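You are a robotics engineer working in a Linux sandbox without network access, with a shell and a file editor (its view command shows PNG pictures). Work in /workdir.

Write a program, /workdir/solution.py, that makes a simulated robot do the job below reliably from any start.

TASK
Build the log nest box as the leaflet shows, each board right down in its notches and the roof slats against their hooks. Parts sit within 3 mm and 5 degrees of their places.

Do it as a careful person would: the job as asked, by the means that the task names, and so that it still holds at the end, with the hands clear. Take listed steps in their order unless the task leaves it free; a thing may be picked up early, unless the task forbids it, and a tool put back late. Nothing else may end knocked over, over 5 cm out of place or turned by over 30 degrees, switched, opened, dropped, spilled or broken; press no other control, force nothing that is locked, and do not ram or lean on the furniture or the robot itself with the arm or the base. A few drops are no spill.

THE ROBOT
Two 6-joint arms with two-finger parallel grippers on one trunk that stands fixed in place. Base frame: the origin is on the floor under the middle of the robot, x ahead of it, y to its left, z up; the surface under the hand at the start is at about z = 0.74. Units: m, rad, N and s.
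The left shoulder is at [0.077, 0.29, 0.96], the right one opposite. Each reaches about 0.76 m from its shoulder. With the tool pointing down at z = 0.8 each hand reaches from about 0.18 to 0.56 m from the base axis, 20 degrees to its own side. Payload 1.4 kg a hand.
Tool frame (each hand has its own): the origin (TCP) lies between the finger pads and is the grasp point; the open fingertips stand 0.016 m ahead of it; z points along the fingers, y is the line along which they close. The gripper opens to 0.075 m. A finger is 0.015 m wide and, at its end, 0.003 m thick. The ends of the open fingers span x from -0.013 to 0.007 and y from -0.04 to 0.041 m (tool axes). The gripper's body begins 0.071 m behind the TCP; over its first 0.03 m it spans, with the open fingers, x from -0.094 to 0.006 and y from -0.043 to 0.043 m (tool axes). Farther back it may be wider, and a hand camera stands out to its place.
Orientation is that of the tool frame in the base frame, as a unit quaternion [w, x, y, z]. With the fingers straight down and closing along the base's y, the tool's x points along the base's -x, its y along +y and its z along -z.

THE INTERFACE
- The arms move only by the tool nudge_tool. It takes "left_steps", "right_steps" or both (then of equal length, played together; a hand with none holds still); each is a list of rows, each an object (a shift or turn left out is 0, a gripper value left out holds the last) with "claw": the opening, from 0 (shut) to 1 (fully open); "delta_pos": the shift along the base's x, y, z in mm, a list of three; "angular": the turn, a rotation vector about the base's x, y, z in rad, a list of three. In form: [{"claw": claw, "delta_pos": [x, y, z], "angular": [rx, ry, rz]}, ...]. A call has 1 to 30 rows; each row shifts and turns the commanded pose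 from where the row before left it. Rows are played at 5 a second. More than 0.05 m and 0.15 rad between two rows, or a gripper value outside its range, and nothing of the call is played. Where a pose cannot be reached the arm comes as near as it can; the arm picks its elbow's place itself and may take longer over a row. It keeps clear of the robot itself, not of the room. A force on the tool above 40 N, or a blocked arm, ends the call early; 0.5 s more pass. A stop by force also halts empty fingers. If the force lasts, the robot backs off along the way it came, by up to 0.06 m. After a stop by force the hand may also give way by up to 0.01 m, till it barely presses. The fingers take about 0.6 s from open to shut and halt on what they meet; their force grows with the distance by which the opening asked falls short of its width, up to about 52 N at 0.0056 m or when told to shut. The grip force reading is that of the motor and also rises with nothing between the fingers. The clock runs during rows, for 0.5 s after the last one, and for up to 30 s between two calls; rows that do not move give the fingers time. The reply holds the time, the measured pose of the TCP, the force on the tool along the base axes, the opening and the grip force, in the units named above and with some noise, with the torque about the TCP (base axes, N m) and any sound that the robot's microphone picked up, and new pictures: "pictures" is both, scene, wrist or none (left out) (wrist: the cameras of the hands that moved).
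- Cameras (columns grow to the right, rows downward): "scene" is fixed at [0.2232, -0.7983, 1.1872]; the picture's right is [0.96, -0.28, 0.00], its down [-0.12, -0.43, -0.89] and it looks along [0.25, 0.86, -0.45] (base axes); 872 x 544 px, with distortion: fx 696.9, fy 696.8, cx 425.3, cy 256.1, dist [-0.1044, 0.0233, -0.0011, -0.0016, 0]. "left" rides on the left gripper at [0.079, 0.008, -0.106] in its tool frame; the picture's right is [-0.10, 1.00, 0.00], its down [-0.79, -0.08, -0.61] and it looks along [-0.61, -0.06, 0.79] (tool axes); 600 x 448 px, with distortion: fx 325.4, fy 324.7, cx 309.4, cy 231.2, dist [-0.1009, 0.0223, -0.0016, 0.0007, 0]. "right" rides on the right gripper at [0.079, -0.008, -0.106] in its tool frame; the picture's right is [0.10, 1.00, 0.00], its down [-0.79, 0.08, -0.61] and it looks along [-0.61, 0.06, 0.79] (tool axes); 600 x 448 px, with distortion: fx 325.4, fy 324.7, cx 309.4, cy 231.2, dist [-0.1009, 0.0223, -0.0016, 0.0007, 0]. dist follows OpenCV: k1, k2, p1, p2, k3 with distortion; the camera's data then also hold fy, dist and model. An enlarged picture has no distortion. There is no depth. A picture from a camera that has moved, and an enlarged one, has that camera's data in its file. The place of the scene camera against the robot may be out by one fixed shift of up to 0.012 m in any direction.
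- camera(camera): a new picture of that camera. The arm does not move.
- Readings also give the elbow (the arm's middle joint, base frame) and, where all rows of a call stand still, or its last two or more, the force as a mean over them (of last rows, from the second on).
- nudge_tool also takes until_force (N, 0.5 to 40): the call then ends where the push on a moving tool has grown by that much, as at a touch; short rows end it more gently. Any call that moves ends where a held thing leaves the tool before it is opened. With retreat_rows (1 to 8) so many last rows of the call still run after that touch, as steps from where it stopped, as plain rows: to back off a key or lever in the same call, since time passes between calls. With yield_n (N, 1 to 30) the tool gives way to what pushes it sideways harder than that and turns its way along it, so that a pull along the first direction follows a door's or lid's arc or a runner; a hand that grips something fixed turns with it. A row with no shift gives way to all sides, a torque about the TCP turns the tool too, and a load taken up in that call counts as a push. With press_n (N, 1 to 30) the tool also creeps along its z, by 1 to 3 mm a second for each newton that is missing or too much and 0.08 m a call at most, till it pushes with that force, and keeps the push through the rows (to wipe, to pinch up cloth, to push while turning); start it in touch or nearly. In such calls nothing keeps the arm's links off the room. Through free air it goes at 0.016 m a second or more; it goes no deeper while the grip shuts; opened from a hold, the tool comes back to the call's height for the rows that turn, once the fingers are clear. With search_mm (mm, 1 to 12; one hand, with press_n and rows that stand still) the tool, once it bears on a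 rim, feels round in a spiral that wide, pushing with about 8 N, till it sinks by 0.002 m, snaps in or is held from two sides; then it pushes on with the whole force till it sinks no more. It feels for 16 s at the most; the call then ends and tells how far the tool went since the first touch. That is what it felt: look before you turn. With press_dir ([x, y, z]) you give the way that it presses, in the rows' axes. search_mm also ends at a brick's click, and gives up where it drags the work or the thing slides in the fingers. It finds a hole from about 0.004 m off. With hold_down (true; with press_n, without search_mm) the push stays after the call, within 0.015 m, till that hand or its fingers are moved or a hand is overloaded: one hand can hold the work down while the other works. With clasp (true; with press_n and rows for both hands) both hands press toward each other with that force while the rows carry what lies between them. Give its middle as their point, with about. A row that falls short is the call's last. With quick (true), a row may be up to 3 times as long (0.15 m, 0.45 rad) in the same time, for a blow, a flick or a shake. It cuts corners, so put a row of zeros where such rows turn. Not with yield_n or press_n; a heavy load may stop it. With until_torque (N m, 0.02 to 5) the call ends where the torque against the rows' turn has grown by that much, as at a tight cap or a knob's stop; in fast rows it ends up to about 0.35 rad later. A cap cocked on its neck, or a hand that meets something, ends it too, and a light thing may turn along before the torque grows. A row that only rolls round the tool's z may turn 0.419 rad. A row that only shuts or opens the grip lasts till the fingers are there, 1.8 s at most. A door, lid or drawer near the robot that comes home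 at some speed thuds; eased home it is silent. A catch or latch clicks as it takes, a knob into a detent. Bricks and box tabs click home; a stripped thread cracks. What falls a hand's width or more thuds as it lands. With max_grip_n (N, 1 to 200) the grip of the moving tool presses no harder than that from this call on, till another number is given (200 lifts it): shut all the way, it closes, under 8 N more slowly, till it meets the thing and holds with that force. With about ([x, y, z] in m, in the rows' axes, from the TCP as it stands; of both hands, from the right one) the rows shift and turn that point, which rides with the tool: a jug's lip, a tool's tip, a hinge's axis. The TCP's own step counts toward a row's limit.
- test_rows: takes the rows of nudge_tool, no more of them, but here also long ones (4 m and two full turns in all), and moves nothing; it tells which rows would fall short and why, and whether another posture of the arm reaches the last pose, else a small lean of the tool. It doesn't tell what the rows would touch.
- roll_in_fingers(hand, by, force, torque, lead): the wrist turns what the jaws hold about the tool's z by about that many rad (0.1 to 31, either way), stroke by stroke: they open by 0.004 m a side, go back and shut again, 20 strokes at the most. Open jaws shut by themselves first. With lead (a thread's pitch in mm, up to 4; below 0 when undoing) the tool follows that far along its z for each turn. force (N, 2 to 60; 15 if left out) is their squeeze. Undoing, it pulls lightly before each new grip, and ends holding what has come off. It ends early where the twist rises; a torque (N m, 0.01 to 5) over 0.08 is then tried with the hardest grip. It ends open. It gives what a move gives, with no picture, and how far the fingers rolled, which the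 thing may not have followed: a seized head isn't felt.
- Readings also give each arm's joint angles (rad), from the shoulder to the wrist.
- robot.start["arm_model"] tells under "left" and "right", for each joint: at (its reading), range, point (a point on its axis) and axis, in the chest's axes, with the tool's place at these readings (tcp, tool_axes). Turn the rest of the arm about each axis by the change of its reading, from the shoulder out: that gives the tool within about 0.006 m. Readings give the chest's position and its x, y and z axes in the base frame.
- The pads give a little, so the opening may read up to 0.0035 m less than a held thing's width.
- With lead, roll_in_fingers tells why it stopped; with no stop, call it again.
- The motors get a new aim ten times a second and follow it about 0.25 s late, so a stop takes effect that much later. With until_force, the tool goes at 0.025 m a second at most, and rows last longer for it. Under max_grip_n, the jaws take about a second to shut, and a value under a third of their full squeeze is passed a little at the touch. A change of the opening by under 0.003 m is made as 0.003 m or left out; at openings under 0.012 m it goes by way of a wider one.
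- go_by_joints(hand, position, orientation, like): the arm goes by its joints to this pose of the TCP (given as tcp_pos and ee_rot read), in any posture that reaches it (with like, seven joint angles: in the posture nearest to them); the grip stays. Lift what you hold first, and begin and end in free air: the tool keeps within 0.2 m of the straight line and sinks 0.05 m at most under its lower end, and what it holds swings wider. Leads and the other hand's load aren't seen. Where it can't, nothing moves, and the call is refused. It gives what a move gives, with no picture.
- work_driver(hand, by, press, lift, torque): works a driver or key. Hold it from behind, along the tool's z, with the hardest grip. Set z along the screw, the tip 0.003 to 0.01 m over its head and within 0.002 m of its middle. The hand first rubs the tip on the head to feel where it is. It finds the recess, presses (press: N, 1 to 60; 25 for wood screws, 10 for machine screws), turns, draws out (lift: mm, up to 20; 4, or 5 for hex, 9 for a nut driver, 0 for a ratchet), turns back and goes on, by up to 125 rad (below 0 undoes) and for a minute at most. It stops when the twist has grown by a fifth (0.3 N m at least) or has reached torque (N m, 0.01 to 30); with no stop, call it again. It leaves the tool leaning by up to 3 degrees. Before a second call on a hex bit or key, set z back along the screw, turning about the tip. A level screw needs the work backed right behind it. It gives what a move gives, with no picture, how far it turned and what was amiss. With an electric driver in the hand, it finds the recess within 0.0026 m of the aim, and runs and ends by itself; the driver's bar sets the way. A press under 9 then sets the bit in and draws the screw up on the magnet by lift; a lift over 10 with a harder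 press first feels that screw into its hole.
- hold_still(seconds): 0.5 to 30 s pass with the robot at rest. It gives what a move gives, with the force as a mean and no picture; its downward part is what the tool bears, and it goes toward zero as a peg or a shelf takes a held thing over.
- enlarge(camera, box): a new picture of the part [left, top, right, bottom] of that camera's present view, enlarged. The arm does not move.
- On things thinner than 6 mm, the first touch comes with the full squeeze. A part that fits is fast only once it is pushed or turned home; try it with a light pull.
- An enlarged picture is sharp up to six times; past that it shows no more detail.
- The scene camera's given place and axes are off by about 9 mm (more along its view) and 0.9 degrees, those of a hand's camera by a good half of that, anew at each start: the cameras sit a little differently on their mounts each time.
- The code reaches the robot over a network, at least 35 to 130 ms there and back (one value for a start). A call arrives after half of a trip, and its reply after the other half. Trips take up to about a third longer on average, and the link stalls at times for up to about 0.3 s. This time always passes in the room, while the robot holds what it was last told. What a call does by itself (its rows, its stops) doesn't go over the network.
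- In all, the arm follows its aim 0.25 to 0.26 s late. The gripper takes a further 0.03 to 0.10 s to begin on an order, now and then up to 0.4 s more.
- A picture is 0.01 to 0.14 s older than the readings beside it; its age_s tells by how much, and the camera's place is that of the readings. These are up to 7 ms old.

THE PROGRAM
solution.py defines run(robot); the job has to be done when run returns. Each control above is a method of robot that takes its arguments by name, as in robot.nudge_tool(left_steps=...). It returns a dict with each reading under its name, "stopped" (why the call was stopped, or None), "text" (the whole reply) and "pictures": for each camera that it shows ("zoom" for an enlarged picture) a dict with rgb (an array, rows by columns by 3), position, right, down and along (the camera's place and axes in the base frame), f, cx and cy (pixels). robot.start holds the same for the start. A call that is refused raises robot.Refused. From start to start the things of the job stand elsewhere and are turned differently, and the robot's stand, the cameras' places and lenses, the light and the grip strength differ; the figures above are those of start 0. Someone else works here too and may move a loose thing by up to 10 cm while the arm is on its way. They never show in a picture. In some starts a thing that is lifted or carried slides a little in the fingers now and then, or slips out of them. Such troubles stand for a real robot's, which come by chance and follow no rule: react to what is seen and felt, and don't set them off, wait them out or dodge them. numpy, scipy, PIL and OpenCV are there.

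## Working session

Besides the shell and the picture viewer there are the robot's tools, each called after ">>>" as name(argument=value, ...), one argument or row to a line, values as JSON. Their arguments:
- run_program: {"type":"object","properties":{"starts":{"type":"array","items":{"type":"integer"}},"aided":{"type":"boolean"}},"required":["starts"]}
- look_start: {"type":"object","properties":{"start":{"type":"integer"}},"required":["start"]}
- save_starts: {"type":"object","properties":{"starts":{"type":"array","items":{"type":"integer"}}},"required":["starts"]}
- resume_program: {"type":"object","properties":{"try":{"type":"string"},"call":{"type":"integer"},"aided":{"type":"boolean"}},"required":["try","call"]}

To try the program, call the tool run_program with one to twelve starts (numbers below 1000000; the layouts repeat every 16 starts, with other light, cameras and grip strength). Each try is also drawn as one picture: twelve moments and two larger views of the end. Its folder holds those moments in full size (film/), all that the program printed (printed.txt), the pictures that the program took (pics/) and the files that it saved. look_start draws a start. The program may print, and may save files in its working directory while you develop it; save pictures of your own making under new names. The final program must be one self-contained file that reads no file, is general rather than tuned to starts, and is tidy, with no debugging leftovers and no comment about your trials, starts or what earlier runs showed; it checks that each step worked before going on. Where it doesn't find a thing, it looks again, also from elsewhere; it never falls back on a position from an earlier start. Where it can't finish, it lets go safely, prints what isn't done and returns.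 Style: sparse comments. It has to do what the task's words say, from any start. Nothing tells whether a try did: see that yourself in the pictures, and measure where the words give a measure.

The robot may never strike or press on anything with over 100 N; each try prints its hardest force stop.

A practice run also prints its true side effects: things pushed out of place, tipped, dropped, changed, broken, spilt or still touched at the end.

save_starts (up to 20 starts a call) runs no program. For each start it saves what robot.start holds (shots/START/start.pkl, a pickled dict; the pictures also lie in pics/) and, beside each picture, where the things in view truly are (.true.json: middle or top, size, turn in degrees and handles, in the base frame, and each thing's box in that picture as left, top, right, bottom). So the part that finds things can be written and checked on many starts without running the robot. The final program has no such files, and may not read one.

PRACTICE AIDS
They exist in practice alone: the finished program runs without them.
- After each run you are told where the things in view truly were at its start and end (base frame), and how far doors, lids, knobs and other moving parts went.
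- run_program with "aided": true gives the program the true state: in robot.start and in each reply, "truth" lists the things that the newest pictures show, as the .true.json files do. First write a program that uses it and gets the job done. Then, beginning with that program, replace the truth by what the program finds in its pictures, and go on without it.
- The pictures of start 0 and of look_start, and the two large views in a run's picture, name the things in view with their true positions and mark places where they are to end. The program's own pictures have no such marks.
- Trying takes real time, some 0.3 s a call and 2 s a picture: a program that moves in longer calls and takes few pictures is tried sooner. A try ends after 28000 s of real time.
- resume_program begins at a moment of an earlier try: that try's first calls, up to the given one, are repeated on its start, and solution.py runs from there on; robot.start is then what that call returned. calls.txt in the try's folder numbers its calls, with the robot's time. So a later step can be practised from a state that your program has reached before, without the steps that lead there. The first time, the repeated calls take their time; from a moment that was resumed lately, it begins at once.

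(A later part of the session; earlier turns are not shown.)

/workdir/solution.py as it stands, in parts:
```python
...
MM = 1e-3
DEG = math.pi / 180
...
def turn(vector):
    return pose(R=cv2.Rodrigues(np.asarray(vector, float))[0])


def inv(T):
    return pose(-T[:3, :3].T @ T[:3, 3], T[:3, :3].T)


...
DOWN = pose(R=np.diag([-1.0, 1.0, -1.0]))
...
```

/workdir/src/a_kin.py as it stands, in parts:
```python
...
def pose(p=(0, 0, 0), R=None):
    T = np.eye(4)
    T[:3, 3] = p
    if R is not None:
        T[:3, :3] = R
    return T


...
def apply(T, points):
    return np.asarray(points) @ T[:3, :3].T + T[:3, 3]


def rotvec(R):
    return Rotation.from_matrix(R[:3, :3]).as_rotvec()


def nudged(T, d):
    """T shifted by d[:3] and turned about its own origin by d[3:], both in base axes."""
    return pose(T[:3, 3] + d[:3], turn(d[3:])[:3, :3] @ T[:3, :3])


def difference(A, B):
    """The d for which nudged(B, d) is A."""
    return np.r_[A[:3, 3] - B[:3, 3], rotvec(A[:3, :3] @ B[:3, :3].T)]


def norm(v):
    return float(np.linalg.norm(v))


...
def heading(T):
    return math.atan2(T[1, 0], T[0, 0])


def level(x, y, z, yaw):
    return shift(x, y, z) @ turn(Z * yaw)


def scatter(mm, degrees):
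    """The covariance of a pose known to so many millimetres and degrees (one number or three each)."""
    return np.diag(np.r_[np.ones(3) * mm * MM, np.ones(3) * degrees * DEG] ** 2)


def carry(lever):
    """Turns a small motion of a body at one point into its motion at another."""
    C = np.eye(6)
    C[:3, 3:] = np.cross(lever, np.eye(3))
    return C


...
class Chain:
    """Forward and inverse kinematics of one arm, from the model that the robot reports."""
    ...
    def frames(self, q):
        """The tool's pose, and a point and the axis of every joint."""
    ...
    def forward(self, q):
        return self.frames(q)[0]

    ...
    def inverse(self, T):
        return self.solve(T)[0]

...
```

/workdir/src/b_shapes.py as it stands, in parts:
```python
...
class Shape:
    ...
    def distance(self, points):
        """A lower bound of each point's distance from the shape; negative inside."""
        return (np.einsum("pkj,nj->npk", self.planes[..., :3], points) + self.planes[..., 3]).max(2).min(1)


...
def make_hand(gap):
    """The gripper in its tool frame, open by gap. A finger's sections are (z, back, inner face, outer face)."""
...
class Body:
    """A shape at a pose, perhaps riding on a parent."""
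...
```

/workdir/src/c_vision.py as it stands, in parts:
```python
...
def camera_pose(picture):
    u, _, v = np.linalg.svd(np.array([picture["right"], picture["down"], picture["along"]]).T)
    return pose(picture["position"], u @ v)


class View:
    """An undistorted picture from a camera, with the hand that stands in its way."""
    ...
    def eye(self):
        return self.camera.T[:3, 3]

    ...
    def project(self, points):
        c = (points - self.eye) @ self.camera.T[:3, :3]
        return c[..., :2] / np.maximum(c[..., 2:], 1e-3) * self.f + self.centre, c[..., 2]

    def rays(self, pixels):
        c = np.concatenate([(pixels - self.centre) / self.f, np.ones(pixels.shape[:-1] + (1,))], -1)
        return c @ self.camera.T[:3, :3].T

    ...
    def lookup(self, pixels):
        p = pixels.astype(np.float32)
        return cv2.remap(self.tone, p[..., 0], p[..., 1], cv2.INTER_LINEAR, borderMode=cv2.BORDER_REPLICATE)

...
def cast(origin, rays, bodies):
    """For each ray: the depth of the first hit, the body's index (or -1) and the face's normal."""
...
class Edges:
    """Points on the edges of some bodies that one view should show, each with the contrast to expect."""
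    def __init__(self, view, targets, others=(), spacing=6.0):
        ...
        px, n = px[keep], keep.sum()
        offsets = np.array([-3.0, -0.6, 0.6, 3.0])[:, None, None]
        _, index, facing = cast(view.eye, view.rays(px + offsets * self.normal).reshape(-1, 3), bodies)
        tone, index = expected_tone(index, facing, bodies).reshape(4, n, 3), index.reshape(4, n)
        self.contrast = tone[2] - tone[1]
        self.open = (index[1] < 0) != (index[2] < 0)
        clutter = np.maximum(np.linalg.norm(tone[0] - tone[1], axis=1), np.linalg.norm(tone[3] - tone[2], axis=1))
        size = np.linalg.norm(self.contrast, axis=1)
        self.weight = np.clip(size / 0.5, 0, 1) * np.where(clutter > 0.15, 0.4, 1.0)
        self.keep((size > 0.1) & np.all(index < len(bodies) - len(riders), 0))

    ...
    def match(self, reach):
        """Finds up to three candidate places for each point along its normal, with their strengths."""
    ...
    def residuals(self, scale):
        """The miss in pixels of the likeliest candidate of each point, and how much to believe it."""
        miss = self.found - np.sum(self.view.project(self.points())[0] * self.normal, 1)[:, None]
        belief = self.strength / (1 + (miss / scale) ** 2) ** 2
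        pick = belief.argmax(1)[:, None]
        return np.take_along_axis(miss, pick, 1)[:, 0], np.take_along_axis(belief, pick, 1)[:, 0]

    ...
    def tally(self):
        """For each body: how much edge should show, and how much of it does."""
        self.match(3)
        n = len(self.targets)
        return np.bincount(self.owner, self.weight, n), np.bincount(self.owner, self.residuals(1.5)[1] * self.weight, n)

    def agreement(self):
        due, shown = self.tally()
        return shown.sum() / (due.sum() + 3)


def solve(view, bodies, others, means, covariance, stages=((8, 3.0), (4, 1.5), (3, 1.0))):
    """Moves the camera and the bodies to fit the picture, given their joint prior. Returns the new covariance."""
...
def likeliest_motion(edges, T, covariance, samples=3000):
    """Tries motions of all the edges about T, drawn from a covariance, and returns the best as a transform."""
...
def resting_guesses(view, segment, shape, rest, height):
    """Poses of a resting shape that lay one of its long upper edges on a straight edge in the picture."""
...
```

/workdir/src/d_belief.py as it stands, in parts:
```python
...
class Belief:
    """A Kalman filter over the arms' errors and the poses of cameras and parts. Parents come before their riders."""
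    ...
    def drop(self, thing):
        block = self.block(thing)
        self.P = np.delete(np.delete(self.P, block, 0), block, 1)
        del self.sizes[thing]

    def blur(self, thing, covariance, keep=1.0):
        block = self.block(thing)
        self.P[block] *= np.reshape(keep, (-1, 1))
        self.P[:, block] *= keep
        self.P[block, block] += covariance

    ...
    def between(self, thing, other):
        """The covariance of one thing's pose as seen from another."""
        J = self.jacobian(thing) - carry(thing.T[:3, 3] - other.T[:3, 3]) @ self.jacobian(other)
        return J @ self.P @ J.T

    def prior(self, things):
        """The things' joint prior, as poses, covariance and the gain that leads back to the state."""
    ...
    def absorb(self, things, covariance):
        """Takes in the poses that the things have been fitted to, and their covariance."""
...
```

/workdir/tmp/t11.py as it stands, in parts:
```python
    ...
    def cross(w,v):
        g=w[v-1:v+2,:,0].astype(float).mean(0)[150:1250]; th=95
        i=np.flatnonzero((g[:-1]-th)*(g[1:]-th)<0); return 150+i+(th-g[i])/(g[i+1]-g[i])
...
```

```bash
cd /workdir && python3 - <<'E'
s=open('src/c_vision.py').read()
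s=s.replace('''        self.weight = np.clip(size / 0.5, 0, 1) * np.where(clutter > 0.15, 0.4, 1.0)
''','''        racked = points[keep, 2] < MAT + 0.009
        self.weight = np.clip(size / 0.5, 0, 1) * np.where(clutter > 0.15, 0.4, 1.0) * np.where(racked, 0.3, 1.0)
''')
s+='''

def colour_of(view, body, others):
    """The median tone of what shows of a body."""
    corners = view.project(apply(body.T, body.shape.corners))[0].clip(0, view.size - 1)
    pixels = np.stack(np.meshgrid(*np.linspace(corners.min(0), corners.max(0), 24).T), -1).reshape(-1, 2)
    pixels = pixels[cast(view.eye, view.rays(pixels), [body] + others + view.riders)[1] == 0]
    return np.median(view.lookup(pixels[None])[0], 0) if len(pixels) else np.zeros(3)
'''
open('src/c_vision.py','w').write(s)
E
cat > src/e_arm.py <<'E'


# ---------------------------------------------------------------- one arm

class Slipped(Exception):
    """A step did not go as planned; the scene has to be looked at again."""


class Arm:
    """Moves one hand to true poses. Its errors: joint offsets, sag per N m, backlash, the base's place, and the rest."""
    OFFSET, SAG, LASH, BASE, REST = slice(0, 6), slice(6, 12), slice(12, 18), slice(18, 24), slice(24, 30)
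    SPREAD = np.r_[0.025, 0.025, 0.025, 0.05, 0.05, 0.05, 0, 0.003, 0.004, 0.015, 0.015, 0, 0.002, 0, 0, 0, 0.002, 0.002,
                   0.015, 0.008, 0.008, 0.005, 0.005, 0, 0.001, 0.001, 0.001, 0.005, 0.005, 0.005]
    STICTION = np.array([0.0025, 0.007, 0.007, 0.004, 0.003, 0.003])
    parent = None

    def __init__(self, robot, side, belief):
        start = robot.start
        self.robot, self.side, self.belief = robot, side, belief
        self.sign = 1 if side == "left" else -1
        self.chain = Chain(start["arm_model"][side], start["chest position"])
        self.errors, self.lash, self.held = np.zeros(30), np.zeros(6), None
        self.read = self.command = self.T = self.reading(start)
        self.q, self.gap = self.chain.inverse(self.read), start[side + "_finger_gap"]
        self.mount = inv(self.read) @ camera_pose(start["pictures"][side])
        belief.add(self, np.diag(self.SPREAD ** 2))
        self.camera = belief.add(Body(None, self.T @ self.mount, self), scatter(4, 0.4))

    def reading(self, reply):
        return pose(reply[self.side + "_tcp_pos"], Rotation.from_quat(np.roll(reply[self.side + "_ee_rot"], -1)).as_matrix())

    def load(self, q):
        """Roughly the torque that gravity puts on each joint."""
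        T, points, axes = self.chain.frames(q)
        places = np.array([points[1:3].mean(0), points[2:4].mean(0), points[4], apply(T, [-0.04, 0, -0.12])])
        weights = np.outer([13.0, 9.0, 4.5, 10.0], -Z)
        return np.array([np.cross(places[k:] - p, weights[k:]).sum(0) @ a for k, p, a in zip((0, 0, 1, 2, 3, 3), points, axes)])

    def bent(self, q):
        return q + self.errors[self.OFFSET] + self.errors[self.SAG] * self.load(q) + self.errors[self.LASH] * self.lash

    def truly(self, read):
        q = self.chain.inverse(read)
        T = nudged(read, difference(self.chain.forward(self.bent(q)), self.chain.forward(q)))
        return nudged(T, carry(T[:3, 3] - self.chain.point[0]) @ self.errors[self.BASE] + self.errors[self.REST])

    def aim(self, T):
        """What the readings say when the tool is truly at T."""
        read = T
        for _ in range(3):
            read = nudged(read, difference(T, self.truly(read)))
        return read

    def levers(self):
        T, points, axes = self.chain.frames(self.bent(self.q))
        J = np.c_[np.cross(axes, T[:3, 3] - points), axes].T
        return np.c_[J, J * self.load(self.q), J * self.lash, carry(T[:3, 3] - points[0]), np.eye(6)]

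    def correct(self, d):
        self.errors += d

    def refresh(self):
        self.T = self.truly(self.read)

    def sense(self, read):
        """Takes a new reading; the part of the error that no joint explains fades with the way gone."""
        d, q = difference(read, self.read), self.chain.inverse(read)
        keep = np.ones(30)
        keep[self.REST] = math.exp(-norm(d[:3]) / 0.2 - norm(d[3:]))
        self.errors *= keep
        self.belief.blur(self, np.diag(self.SPREAD ** 2 * (1 - keep ** 2)), keep)
        self.lash = np.clip(self.lash + (q - self.q) / 0.004, -1, 1)
        self.read, self.q = read, q
        self.belief.refresh()

    def view(self):
        height, width = self.robot.start["pictures"][self.side]["rgb"].shape[:2]
        picture = self.robot.enlarge(camera=self.side, box=[0, 0, width, height])["pictures"]["zoom"]
        self.sense(camera_pose(picture) @ inv(self.mount))
        return View(picture, self.camera, make_hand(round(self.gap / MM)))

    def play(self, poses, gap=None, **options):
        """Runs through commanded poses, a row each. Returns why it stopped early, if it did."""
        for first in range(0, len(poses), 30):
            rows = []
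            for T in poses[first:first + 30]:
                d, self.command = difference(T, self.command), T
                rows.append({"delta_pos": (d[:3] / MM).tolist(), "angular": d[3:].tolist()})
                if gap is not None:
                    rows[-1]["claw"] = min(gap / 0.075, 1.0)
            reply = self.robot.nudge_tool(**{self.side + "_steps": rows}, **options)
            self.gap = reply[self.side + "_finger_gap"]
            self.sense(self.reading(reply))
            if reply["stopped"]:
                self.command = self.read
                return reply["stopped"]
        return None

    def rows(self, joints, step):
        """Commanded poses along straight legs in joint space, easing in and out of the whole way."""
        joints = np.array(joints)
        fine = np.vstack([np.linspace(a, b, 8, endpoint=False) for a, b in zip(joints, joints[1:])] + [joints[-1]])
        poses = [self.chain.forward(q) for q in fine]
        moves = np.array([difference(b, a) for a, b in zip(poses, poses[1:])])
        way = np.cumsum(np.maximum(np.linalg.norm(moves[:, :3], axis=1) / step, np.linalg.norm(moves[:, 3:], axis=1) / 0.13))
        count = int(way[-1] + 1.7)
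        sizes = np.minimum(1.0, 0.55 * (1 + np.minimum(np.arange(count), np.arange(count)[::-1])))
        sizes = sizes if sizes.sum() >= way[-1] else np.r_[sizes[:1], 1.0, sizes[1:]]
        marks = np.cumsum(sizes) / sizes.sum() * way[-1]
        return [self.chain.forward([np.interp(m, np.r_[0, way], column) for column in fine.T]) for m in marks]

    def move(self, *stations, step=0.04, gap=None, **options):
        """Goes through true poses, leading the last by the joints' stiction."""
        joints = [self.chain.inverse(self.command)] + [self.chain.inverse(self.aim(T)) for T in stations]
        before = joints[-2] if len(stations) > 1 else self.q
        error, lead = joints[-1] - before, joints[0] - self.q
        along = np.sign(error) * np.clip(np.sign(error) * lead, self.STICTION, 3 * self.STICTION)
        if np.abs(joints[-1] - self.q).max() > 0.15:
            along, lead = np.sign(error) * self.STICTION, np.zeros(6)
        joints[-1] = joints[-1] + np.where(np.abs(error) > 0.25 * self.STICTION, along, np.clip(lead, -self.STICTION, self.STICTION))
        return self.play(self.rows(joints, step), gap, **options)

    def miss(self, T):
        d = difference(T, self.T)
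        return norm(d[:3]) + 0.04 * norm(d[3:])

    def settle(self, T, tolerance=0.0012, tries=3):
        for _ in range(tries):
            if self.miss(T) > tolerance:
                self.move(T)

    def grip(self, gap, **options):
        return self.play([self.command], gap, **options)
E
cat > src/f_bench.py <<'E'


# ---------------------------------------------------------------- finding and following the parts

ON_MAT, ANYHOW = scatter(np.array([30, 30, 0.3]), np.array([0.25, 0.25, 15])), scatter(np.array([30, 30, 8]), np.array([6, 6, 15]))


class Bench:
    """The parts that have been seen, kept up to date from the hands' cameras."""

    def __init__(self, robot):
        self.belief = Belief()
        self.arms = [Arm(robot, side, self.belief) for side in ("left", "right")]

    @property
    def parts(self):
        return [t for t in self.belief.sizes if isinstance(t, Body) and t.shape in KIT]

    def family(self, body):
        return [body] + [p for p in self.parts if p.parent is body]

    def fit(self, view, bodies, others):
        """Fits camera and bodies to the picture without yet believing it; returns their covariance."""
        means, covariance, _ = self.belief.prior([view.camera] + bodies)
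        return solve(view, bodies, others, means, covariance)

    def align(self, view, bodies, others, move_camera):
        """A coarse search, for when the bodies may show many pixels from where they are expected."""
        edges = Edges(view, bodies, others)
        if not len(edges.owner):
            return
        lead = bodies[np.bincount(edges.owner, edges.weight).argmax()]
        covariance = self.belief.between(lead, view.camera)
        reach = np.sqrt(np.trace(covariance[:3, :3]) + 0.003 * np.trace(covariance[3:, 3:]))
        if reach * view.f / norm(lead.T[:3, 3] - view.eye) > 4:
            motion = likeliest_motion(edges, lead.T, covariance)
            riding = [p for p in self.parts if p.parent is view.camera.parent]
            for thing in [view.camera] + riding if move_camera else bodies:
                thing.T = (inv(motion) if move_camera else motion) @ thing.T

    def see_fingers(self, view):
        """Finds where the camera really sits on its hand."""
        hand, arm = view.hand, view.camera.parent
        fingers, view.hand = self.belief.add(Body(hand, arm.T, arm), scatter(0.3, 0.1)), None
        self.align(view, [fingers], [], True)
        covariance = self.fit(view, [fingers], [])
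        if Edges(view, [fingers]).agreement() > 0.5:
            self.belief.absorb([view.camera, fingers], covariance)
        self.belief.drop(fingers)
        self.belief.refresh()
        view.hand = hand

    def follow(self, view):
        """Fits the known parts to a picture. Returns those it confirms and those it contradicts."""
        parts, doubted = self.parts, []
        due = Edges(view, parts).tally()[0] if parts else []
        seen = [p for p, d in zip(parts, due) if d > 4]
        while seen:
            self.belief.refresh()
            fixed = [p for p in seen if not isinstance(p.parent, Arm)]
            for group in [fixed] + [[p] for p in seen if p not in fixed]:
                if group:
                    self.align(view, group, parts, group is fixed)
            covariance = self.fit(view, seen, parts)
            due, shown = Edges(view, seen, parts).tally()
            poor = shown < 0.3 * due
            if not poor.any():
                self.belief.absorb([view.camera] + seen, covariance)
                break
            doubted += [p for p, bad, d in zip(seen, poor, due) if bad and d > 15]
            seen = [p for p, bad in zip(seen, poor) if not bad]
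        self.belief.refresh()
        return seen, doubted

    def try_out(self, view, shape, T, rest, others):
        """Fits a guessed part, on the mat if that will do, else at any height. Keeps it if the picture bears it out."""
        flat = level(*T[:2, 3], MAT, heading(T @ inv(rest))) @ rest
        trials = []
        for covariance in (ON_MAT, ANYHOW):
            body = self.belief.add(Body(shape, flat), covariance)
            body.T = T
            self.fit(view, [body], others)
            fitted = self.fit(view, [body], others)
            (due,), (shown,) = Edges(view, [body], others).tally()
            hue = np.diff(colour_of(view, body, others) - shape.tone)
            trials.append((shown / (due + 3) + 0.05 * (covariance is ON_MAT), covariance, body.T, view.camera.T, fitted, due, hue))
            self.belief.drop(body)
            self.belief.refresh()
            if not 0.3 < trials[0][0] < 0.75:
                break
        quality, covariance, T, camera, fitted, due, hue = max(trials, key=lambda t: t[0])
        clash = any(o.shape.distance(apply(inv(o.T) @ T, shape.skin)).min() < -0.004 for o in others)
        if DEBUG: DEBUG('try', shape.name, T, quality, due, hue, clash, covariance is ON_MAT)
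        if quality < 0.55 or due < 20 or clash:
            return None
        body = self.belief.add(Body(shape, flat), covariance)
        body.T, view.camera.T = T, camera
        self.belief.absorb([view.camera, body], fitted)
        return body

    def unexplained(self, view, segment):
        across = np.diff(segment, axis=0)[0, ::-1] * [1, -1]
        pixels = np.linspace(*segment, 7)[1:-1, None] + np.outer((-3, 3), across / norm(across))
        hit = cast(view.eye, view.rays(pixels.reshape(-1, 2)), self.parts + view.riders)[1].reshape(5, 2) >= 0
        return view.lookup(pixels).mean(0)[hit.mean(0) < 0.5] if hit.any(1).mean() < 0.7 else []

    def guesses(self, view, shapes):
        """Likely poses of parts on the straight edges that no known part explains, best first."""
        found, slides = [], np.arange(-0.066, 0.067, 0.003)
        for segment in view.segments:
            ray = view.rays(segment.mean(0))
            spot = view.eye + ray * (MAT + 0.02 - view.eye[2]) / min(ray[2], -1e-3)
            if not (0.1 < spot[0] < 0.75 and abs(spot[1]) < 0.65) or norm(spot - view.eye) > 0.6:
                continue
            tones = self.unexplained(view, segment)
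            for shape in shapes:
                if not any(np.abs(np.diff(tone - shape.tone)).max() < 0.25 for tone in tones):
                    continue
                for rest in shape.rests:
                    for T, along in resting_guesses(view, segment, shape, rest, MAT):
                        edges = Edges(view, [Body(shape, T)], spacing=9.0)
                        if edges.weight.sum() > 10:
                            scores = edges.scores(edges.points() + np.outer(slides, along)[:, None])
                            found.append((scores.max(), shape, pose(along * slides[scores.argmax()]) @ T, rest, segment))
        return sorted(found, key=lambda g: -g[0])

    def discover(self, view, shapes):
        """Adds the parts of these shapes that the picture shows and that are not known yet."""
        camera, failures = view.camera.T, 0
        for score, shape, T, rest, segment in self.guesses(view, shapes):
            if score < 0.15 or failures > 10:
                break
            if len(self.unexplained(view, segment)):
                if DEBUG: DEBUG('guess', score)
                failures += not self.try_out(view, shape, T, rest, self.parts)
                if norm(rotvec(view.camera.T @ inv(camera))) > DEG:
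                    return self.discover(view, shapes)

    def look(self, arm, wanted=(), fingers=False):
        view = arm.view()
        if fingers:
            self.see_fingers(view)
        seen, doubted = self.follow(view)
        for part in doubted:
            if DEBUG: DEBUG('lost', part.shape.name, part.T)
            self.belief.drop(part)
        if wanted:
            self.discover(view, wanted)
        return view
E
cat > tmp/dev.py <<'E'
import glob,pickle,json,time,sys
DEBUG=None
for f in sorted(glob.glob('/workdir/src/[a-y]_*.py')): exec(compile(open(f).read(),f,'exec'))
np.set_printoptions(precision=2,suppress=True,linewidth=170)
def draw(view,bodies,sc=2,wire=False,gamma=.7):
    im=cv2.resize((255*(view.rgb[...,::-1]/255.)**gamma).astype(np.uint8),None,fx=sc,fy=sc,interpolation=cv2.INTER_CUBIC)
    if not bodies: return im
    e=Edges(view,list(bodies))
    if len(e.owner):
        px=view.project(e.points())[0]
        e.match(3); m,b=e.residuals(1.0)
        for p,bb in zip(px,b):
            cv2.circle(im,tuple(np.round(((p+.5)*sc-.5)*16).astype(int)),int(1.1*16),(0,255,0) if bb>.3 else (255,0,255),-1,cv2.LINE_AA,4)
    for b in bodies if wire else []:
        px,d=view.project(apply(b.T,b.shape.edges))
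        for (a,c),dd in zip(px,d):
            if dd.min()>.01: cv2.line(im,tuple(np.round(((a+.5)*sc-.5)*16).astype(int)),tuple(np.round(((c+.5)*sc-.5)*16).astype(int)),(255,255,0),1,cv2.LINE_AA,4)
    return im
def mont(ims,nc,out='/workdir/tmp/a.png',maxw=1800):
    h=max(i.shape[0] for i in ims); w=max(i.shape[1] for i in ims); nr=(len(ims)+nc-1)//nc
    M=np.zeros((nr*h,nc*w,3),np.uint8)
    for k,i in enumerate(ims): M[k//nc*h:k//nc*h+i.shape[0],k%nc*w:k%nc*w+i.shape[1]]=i
    if M.shape[1]>maxw: M=cv2.resize(M,None,fx=maxw/M.shape[1],fy=maxw/M.shape[1],interpolation=cv2.INTER_AREA)
    cv2.imwrite(out,M)
def tcp(r,h):
    e=r[h+'_ee_rot']; return pose(r[h+'_tcp_pos'],Rotation.from_quat([*e[1:],e[0]]).as_matrix())
def fmt(T): return '(%.1f %.1f %.1f | %.1f tilt %.1f)'%(*(T[:3,3]*1000),heading(T)/DEG,math.acos(min(1,abs(T[2,2])))/DEG)
def show(*a): print(*[fmt(x) if isinstance(x,np.ndarray) and x.shape==(4,4) else '%.2f'%x if isinstance(x,float) else x for x in a])
E
cat > tmp/t13.py <<'E'
exec(open('/workdir/tmp/dev.py').read())
L=[l for l in pickle.load(open('runs/004_start0/log.pkl','rb')) if l['tag']=='pic']
class R:
    start=pickle.load(open('shots/0/start.pkl','rb'))
    def enlarge(s,**k): return {'pictures':{'zoom':s.pic}}
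r=R();B=Bench(r);DEBUG=show
ims=[]
for i,l in enumerate(L[:3]):
    r.pic=l['pic'];arm=B.arms[l['h']=='right'];t=time.time()
    v=B.look(arm,KIT,True)
    print('==',i,l['h'],'%.1fs'%(time.time()-t),len(B.parts),'mount',difference(arm.camera.local,arm.mount)*1000)
    ims.append(draw(v,B.parts))
    h=v.riders;v.hand=None;ims.append(draw(v,h))
for p in B.parts: show(p.shape.name,p.T)
mont(ims,2)
E
python3 tmp/t13.py
```

```text
guess 0.57
try wall board (439.8 319.3 769.8 | 2.1 tilt 0.0) 0.88 52.69 [0.12 0.14] False True
guess 0.57
try gable (264.2 266.5 750.0 | -177.7 tilt 0.0) 0.85 40.29 [-0.18 -0.12] False True
guess 0.57
try gable (266.0 226.5 750.0 | 177.5 tilt 0.0) 0.78 34.88 [-0.15 -0.13] False True
guess 0.52
try gable (263.2 306.9 750.0 | 8.6 tilt 0.0) 0.66 36.38 [-0.11 -0.08] False True
guess 0.52
try wall board (436.5 362.1 769.8 | 2.3 tilt 0.0) 0.93 43.82 [0.09 0.13] False True
guess 0.51
try wall board (445.0 184.3 769.8 | 1.7 tilt 0.0) 0.84 50.62 [0.04 0.11] False True
guess 0.50
try wall board (442.8 229.9 769.8 | 1.8 tilt 0.0) 0.86 45.21 [0.1 0.1] False True
guess 0.47
try wall board (441.0 274.4 769.8 | 1.8 tilt 0.0) 0.90 57.54 [0.12 0.11] False True
guess 0.44
try gable (380.1 271.6 750.0 | -178.2 tilt 0.1) 0.76 53.12 [-0.16 -0.13] True True
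guess 0.44
try wall board (440.9 274.0 769.8 | 1.8 tilt 0.0) 0.90 57.54 [0.13 0.12] True True
guess 0.43
try gable (449.1 274.1 750.0 | -178.3 tilt 0.0) 0.84 46.40 [-0.14 -0.12] True True
guess 0.43
try wall board (255.3 50.1 769.8 | 91.5 tilt 5.4) 0.80 15.00 [0.11 0.17] False False
guess 0.43
try ridge (348.3 57.2 750.0 | 66.2 tilt 0.0) 0.47 108.11 [ 0.16 -0.03] False True
guess 0.43
try gable (253.5 183.6 751.1 | -6.7 tilt 3.7) 0.69 39.50 [-0.17 -0.1 ] False False
guess 0.42
try floor (398.5 28.4 750.0 | 155.2 tilt 0.3) 0.96 213.08 [0.01 0.11] False True
guess 0.43
try gable (380.7 278.7 748.3 | -178.2 tilt 3.7) 0.71 35.30 [-0.17 -0.13] True False
guess 0.40
try gable (264.1 352.3 750.0 | 15.6 tilt 0.0) 0.52 33.12 [-0.14 -0.14] False True
guess 0.39
try gable (263.6 352.2 750.0 | 15.6 tilt 0.0) 0.52 33.12 [-0.14 -0.14] False True
guess 0.39
try gable (447.3 279.1 748.8 | -178.8 tilt 2.4) 0.70 27.09 [-0.13 -0.12] True False
guess 0.38
try wall board (266.2 362.4 769.8 | -178.4 tilt 0.0) 0.88 34.07 [0.08 0.09] False True
guess 0.38
try wall board (253.5 59.1 769.8 | 91.6 tilt 3.1) 0.73 15.87 [0.11 0.19] False False
guess 0.38
try gable (254.5 16.1 750.2 | 93.0 tilt 4.2) 0.71 11.45 [-0.15 -0.06] False False
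guess 0.33
try roof slat (452.5 -164.0 754.0 | -179.0 tilt 0.0) 0.75 15.21 [-0.24  0.2 ] False True
guess 0.30
try gable (376.7 361.5 748.8 | 12.3 tilt 5.2) 0.35 51.91 [0.07 0.04] True False
guess 0.29
try gable (505.5 668.5 756.0 | -31.4 tilt 90.0) 0.48 19.60 [-0.08 -0.19] False True
guess 0.29
try ridge (339.5 217.4 750.0 | 3.4 tilt 0.0) 0.63 56.51 [0.37 0.21] True True
guess 0.29
try gable (506.1 668.3 756.0 | -31.4 tilt 90.0) 0.48 19.60 [-0.08 -0.18] False True
== 0 left 12.9s 11 mount [-3.79  0.89 -5.23  6.49  0.66 -4.57]
lost gable (261.7 315.7 750.0 | 9.3 tilt 0.1)
guess 0.42
try gable (252.5 314.4 751.2 | 11.6 tilt 2.2) 0.50 47.07 [-0.16 -0.12] False False
guess 0.41
try gable (252.5 314.0 751.8 | 11.9 tilt 2.5) 0.52 47.13 [-0.15 -0.12] False False
guess 0.38
try gable (250.0 312.8 750.0 | -166.8 tilt 0.0) 0.55 46.17 [-0.15 -0.14] False True
guess 0.35
try gable (352.5 235.6 750.0 | 1.8 tilt 0.0) 0.53 59.82 [-0.18 -0.08] False True
guess 0.34
try gable (456.7 279.1 750.0 | 178.8 tilt 0.0) 0.56 38.25 [-0.15 -0.12] True True
guess 0.33
try wall board (334.2 322.9 769.8 | 1.5 tilt 0.0) 0.70 67.06 [0.32 0.26] True True
guess 0.31
try gable (672.9 526.2 756.0 | 148.7 tilt 90.0) 0.36 19.65 [ 0.   -0.02] False True
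guess 0.31
try wall board (308.1 171.7 756.0 | -178.2 tilt 90.0) 0.27 62.75 [0.32 0.25] False True
guess 0.30
try ridge (390.5 293.0 743.0 | -179.0 tilt 3.2) 0.79 81.54 [0.38 0.19] True False
guess 0.29
try gable (378.5 279.6 747.4 | -177.0 tilt 4.5) 0.61 45.26 [-0.16 -0.11] True False
guess 0.29
try wall board (323.8 233.3 769.8 | 2.4 tilt 0.0) 0.59 52.95 [0.09 0.13] True True
guess 0.29
try ridge (378.2 292.8 743.0 | -178.9 tilt 3.3) 0.80 91.64 [0.38 0.2 ] True False
== 1 left 2.5s 11 mount [-3.79  1.01 -5.29  8.37  1.47 -5.89]
guess 0.31
try gable (492.3 240.8 750.0 | 6.1 tilt 0.0) 0.39 51.13 [-0.21 -0.14] True True
guess 0.29
try gable (452.7 476.6 756.0 | 36.4 tilt 90.0) 0.49 46.74 [ 0.05 -0.  ] False True
guess 0.29
try gable (450.4 476.7 756.0 | -33.5 tilt 90.0) 0.44 59.47 [ 0.01 -0.01] False True
guess 0.27
try gable (509.0 240.2 750.0 | 5.0 tilt 0.0) 0.32 40.65 [-0.15 -0.12] True True
guess 0.27
try gable (508.0 282.5 750.0 | 1.6 tilt 0.0) 0.39 47.85 [-0.12 -0.1 ] True True
guess 0.27
try gable (453.1 421.5 756.0 | -178.5 tilt 90.0) 0.43 61.33 [ 0.05 -0.  ] False True
guess 0.26
try gable (490.3 286.5 744.3 | -180.0 tilt 7.6) 0.47 40.59 [-0.15 -0.12] True False
guess 0.25
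try gable (430.4 476.4 756.0 | -33.4 tilt 90.0) 0.45 51.65 [-0.   -0.01] False True
guess 0.25
try floor (822.0 661.6 750.0 | -76.8 tilt 0.0) 0.38 69.39 [0.26 0.23] False True
guess 0.24
try gable (441.8 476.6 756.0 | 36.4 tilt 90.0) 0.48 42.28 [ 0.04 -0.  ] False True
guess 0.24
try gable (682.8 639.4 756.0 | 131.7 tilt 90.0) 0.47 19.00 [-0.01 -0.17] False True
== 2 left 1.9s 11 mount [-3.85  1.13 -5.4   9.04  2.7  -5.92]
wall board (438.4 325.9 769.8 | 1.4 tilt 0.1)
gable (262.6 275.5 750.0 | -176.6 tilt 0.1)
gable (263.8 234.5 750.0 | 178.3 tilt 0.0)
wall board (437.3 370.5 769.8 | 1.4 tilt 0.1)
wall board (441.7 191.3 769.8 | 1.2 tilt 0.1)
wall board (440.7 236.1 769.8 | 1.2 tilt 0.0)
wall board (439.6 281.1 769.8 | 1.3 tilt 0.1)
gable (251.6 192.4 751.1 | -6.8 tilt 4.5)
floor (396.6 30.9 750.1 | 155.0 tilt 0.3)
wall board (265.6 366.4 769.8 | -178.5 tilt 0.0)
gable (250.1 313.5 750.0 | -166.9 tilt 0.0)
```

View /workdir/tmp/a.png

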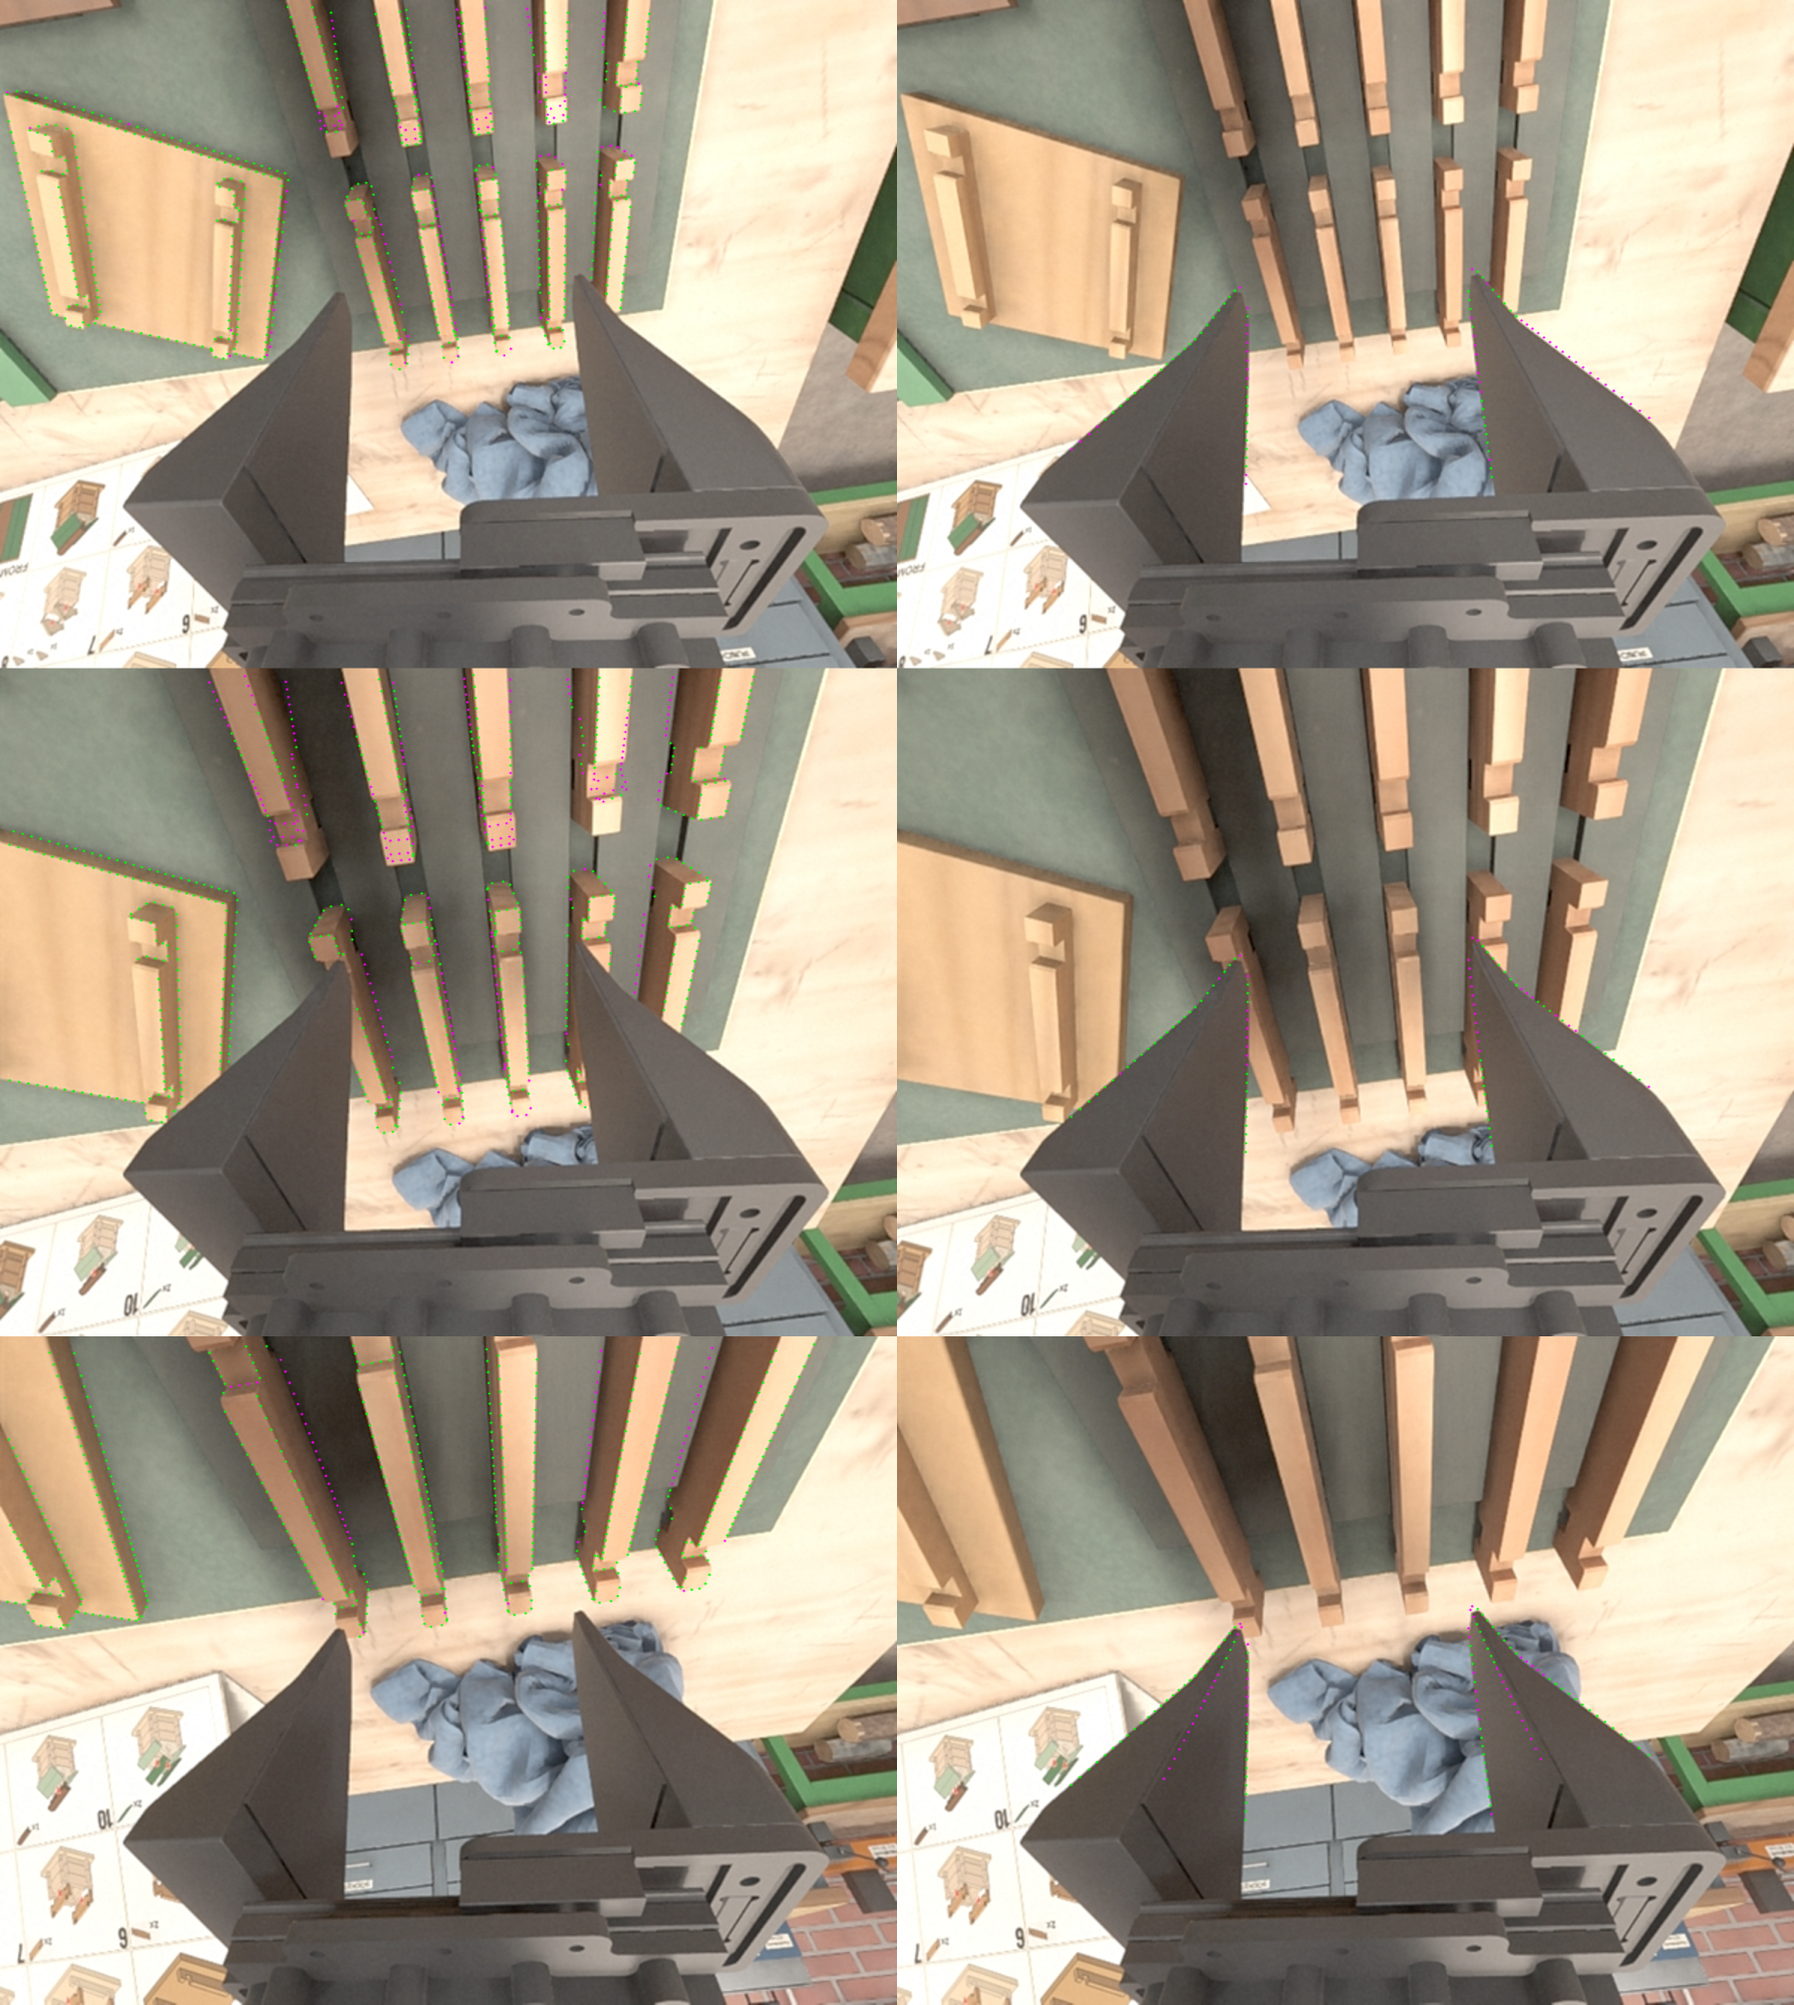

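```bash
cd /workdir && cat > tmp/hooks.py <<'E'


import pickle, time, traceback
np.set_printoptions(precision=2, suppress=True, linewidth=170)
NOTES = []


def fmt(T):
    return '(%.1f %.1f %.1f | %.1f tilt %.1f)' % (*(T[:3, 3] * 1000), heading(T) / DEG, math.acos(min(1, abs(T[2, 2]))) / DEG)


def DEBUG(*a):
    NOTES.append(' '.join(str(fmt(x) if isinstance(x, np.ndarray) and x.shape == (4, 4) else '%.2f' % x if isinstance(x, float) else x) for x in a))
    FILE.write('%3d %s\n' % (len(CALLS), NOTES[-1])); FILE.flush()


def bare(r):
    return {**r, 'pictures': {k: {a: b for a, b in p.items() if a != 'rgb'} for k, p in r.get('pictures', {}).items()}}


CALLS = []


class Recorder:
    def __init__(self, robot):
        self.robot, self.start, self.Refused = robot, robot.start, robot.Refused

    def __getattr__(self, name):
        def call(**k):
            t = time.time()
            try:
                r = getattr(self.robot, name)(**k)
            except self.Refused as e:
                CALLS.append((name, k, str(e), time.time() - t)); DEBUG('REFUSED', str(e)[:200])
                raise
            CALLS.append((name, k, bare(r), time.time() - t))
            if r.get('stopped'): DEBUG('STOPPED', r['stopped'], r['text'][:200].replace('\n', ' '))
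            return r
        return call


inner_run = run


def run(robot):
    global FILE
    FILE = open('notes.txt', 'w')
    t = time.time()
    try:
        inner_run(Recorder(robot))
    except Exception:
        print(traceback.format_exc()[-900:]); DEBUG(traceback.format_exc())
    finally:
        print('calls %d, real %.0f s, in calls %.0f s' % (len(CALLS), time.time() - t, sum(c[3] for c in CALLS)))
        pickle.dump((robot.start, CALLS), open('log.pkl', 'wb'))
E
cat > build.py <<'E'
"""build.py [final | EXPERIMENT.py]: joins src/*.py into solution.py"""
import glob,re,sys
mode=sys.argv[1] if len(sys.argv)>1 else 'dev'
s=''.join(open(f).read() for f in sorted(glob.glob('/workdir/src/[a-z]_*.py')))
if mode=='final':
    s=re.sub(r'(?m)^ *if DEBUG: .*\n','',s); assert 'DEBUG' not in s
else:
    if mode!='dev': s+='\n\n'+open(mode).read()
    s+=open('/workdir/tmp/hooks.py').read()
compile(s,'solution.py','exec'); open('/workdir/solution.py','w').write(s); print(len(s.splitlines()),'lines')
E
cat > tmp/exp3.py <<'E'
def tool(x,y,z,yaw=0,pitch=0,roll=0): return level(x,y,z,yaw*DEG)@DOWN@turn(Y*pitch*DEG)@turn(X*roll*DEG)
def run(robot):
    B=Bench(robot); L,R=B.arms
    R.move(tool(.22,-.5,1.0,-45,10)); R.view()
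    for arm in (L,R):
        s=arm.sign
        for x,y,z,yaw,p in ((.24,.08,.98,-30,20),(.38,.12,.98,-60,15),(.42,.33,.97,0,0),(.28,.36,.98,10,20),(.22,.5,1.0,45,10))[::s]:
            if s<0 and y==.5: continue
            arm.move(tool(x,s*y,z,s*yaw,p)); arm.view()
E
python3 build.py tmp/exp3.py
```

```text
963 lines
```

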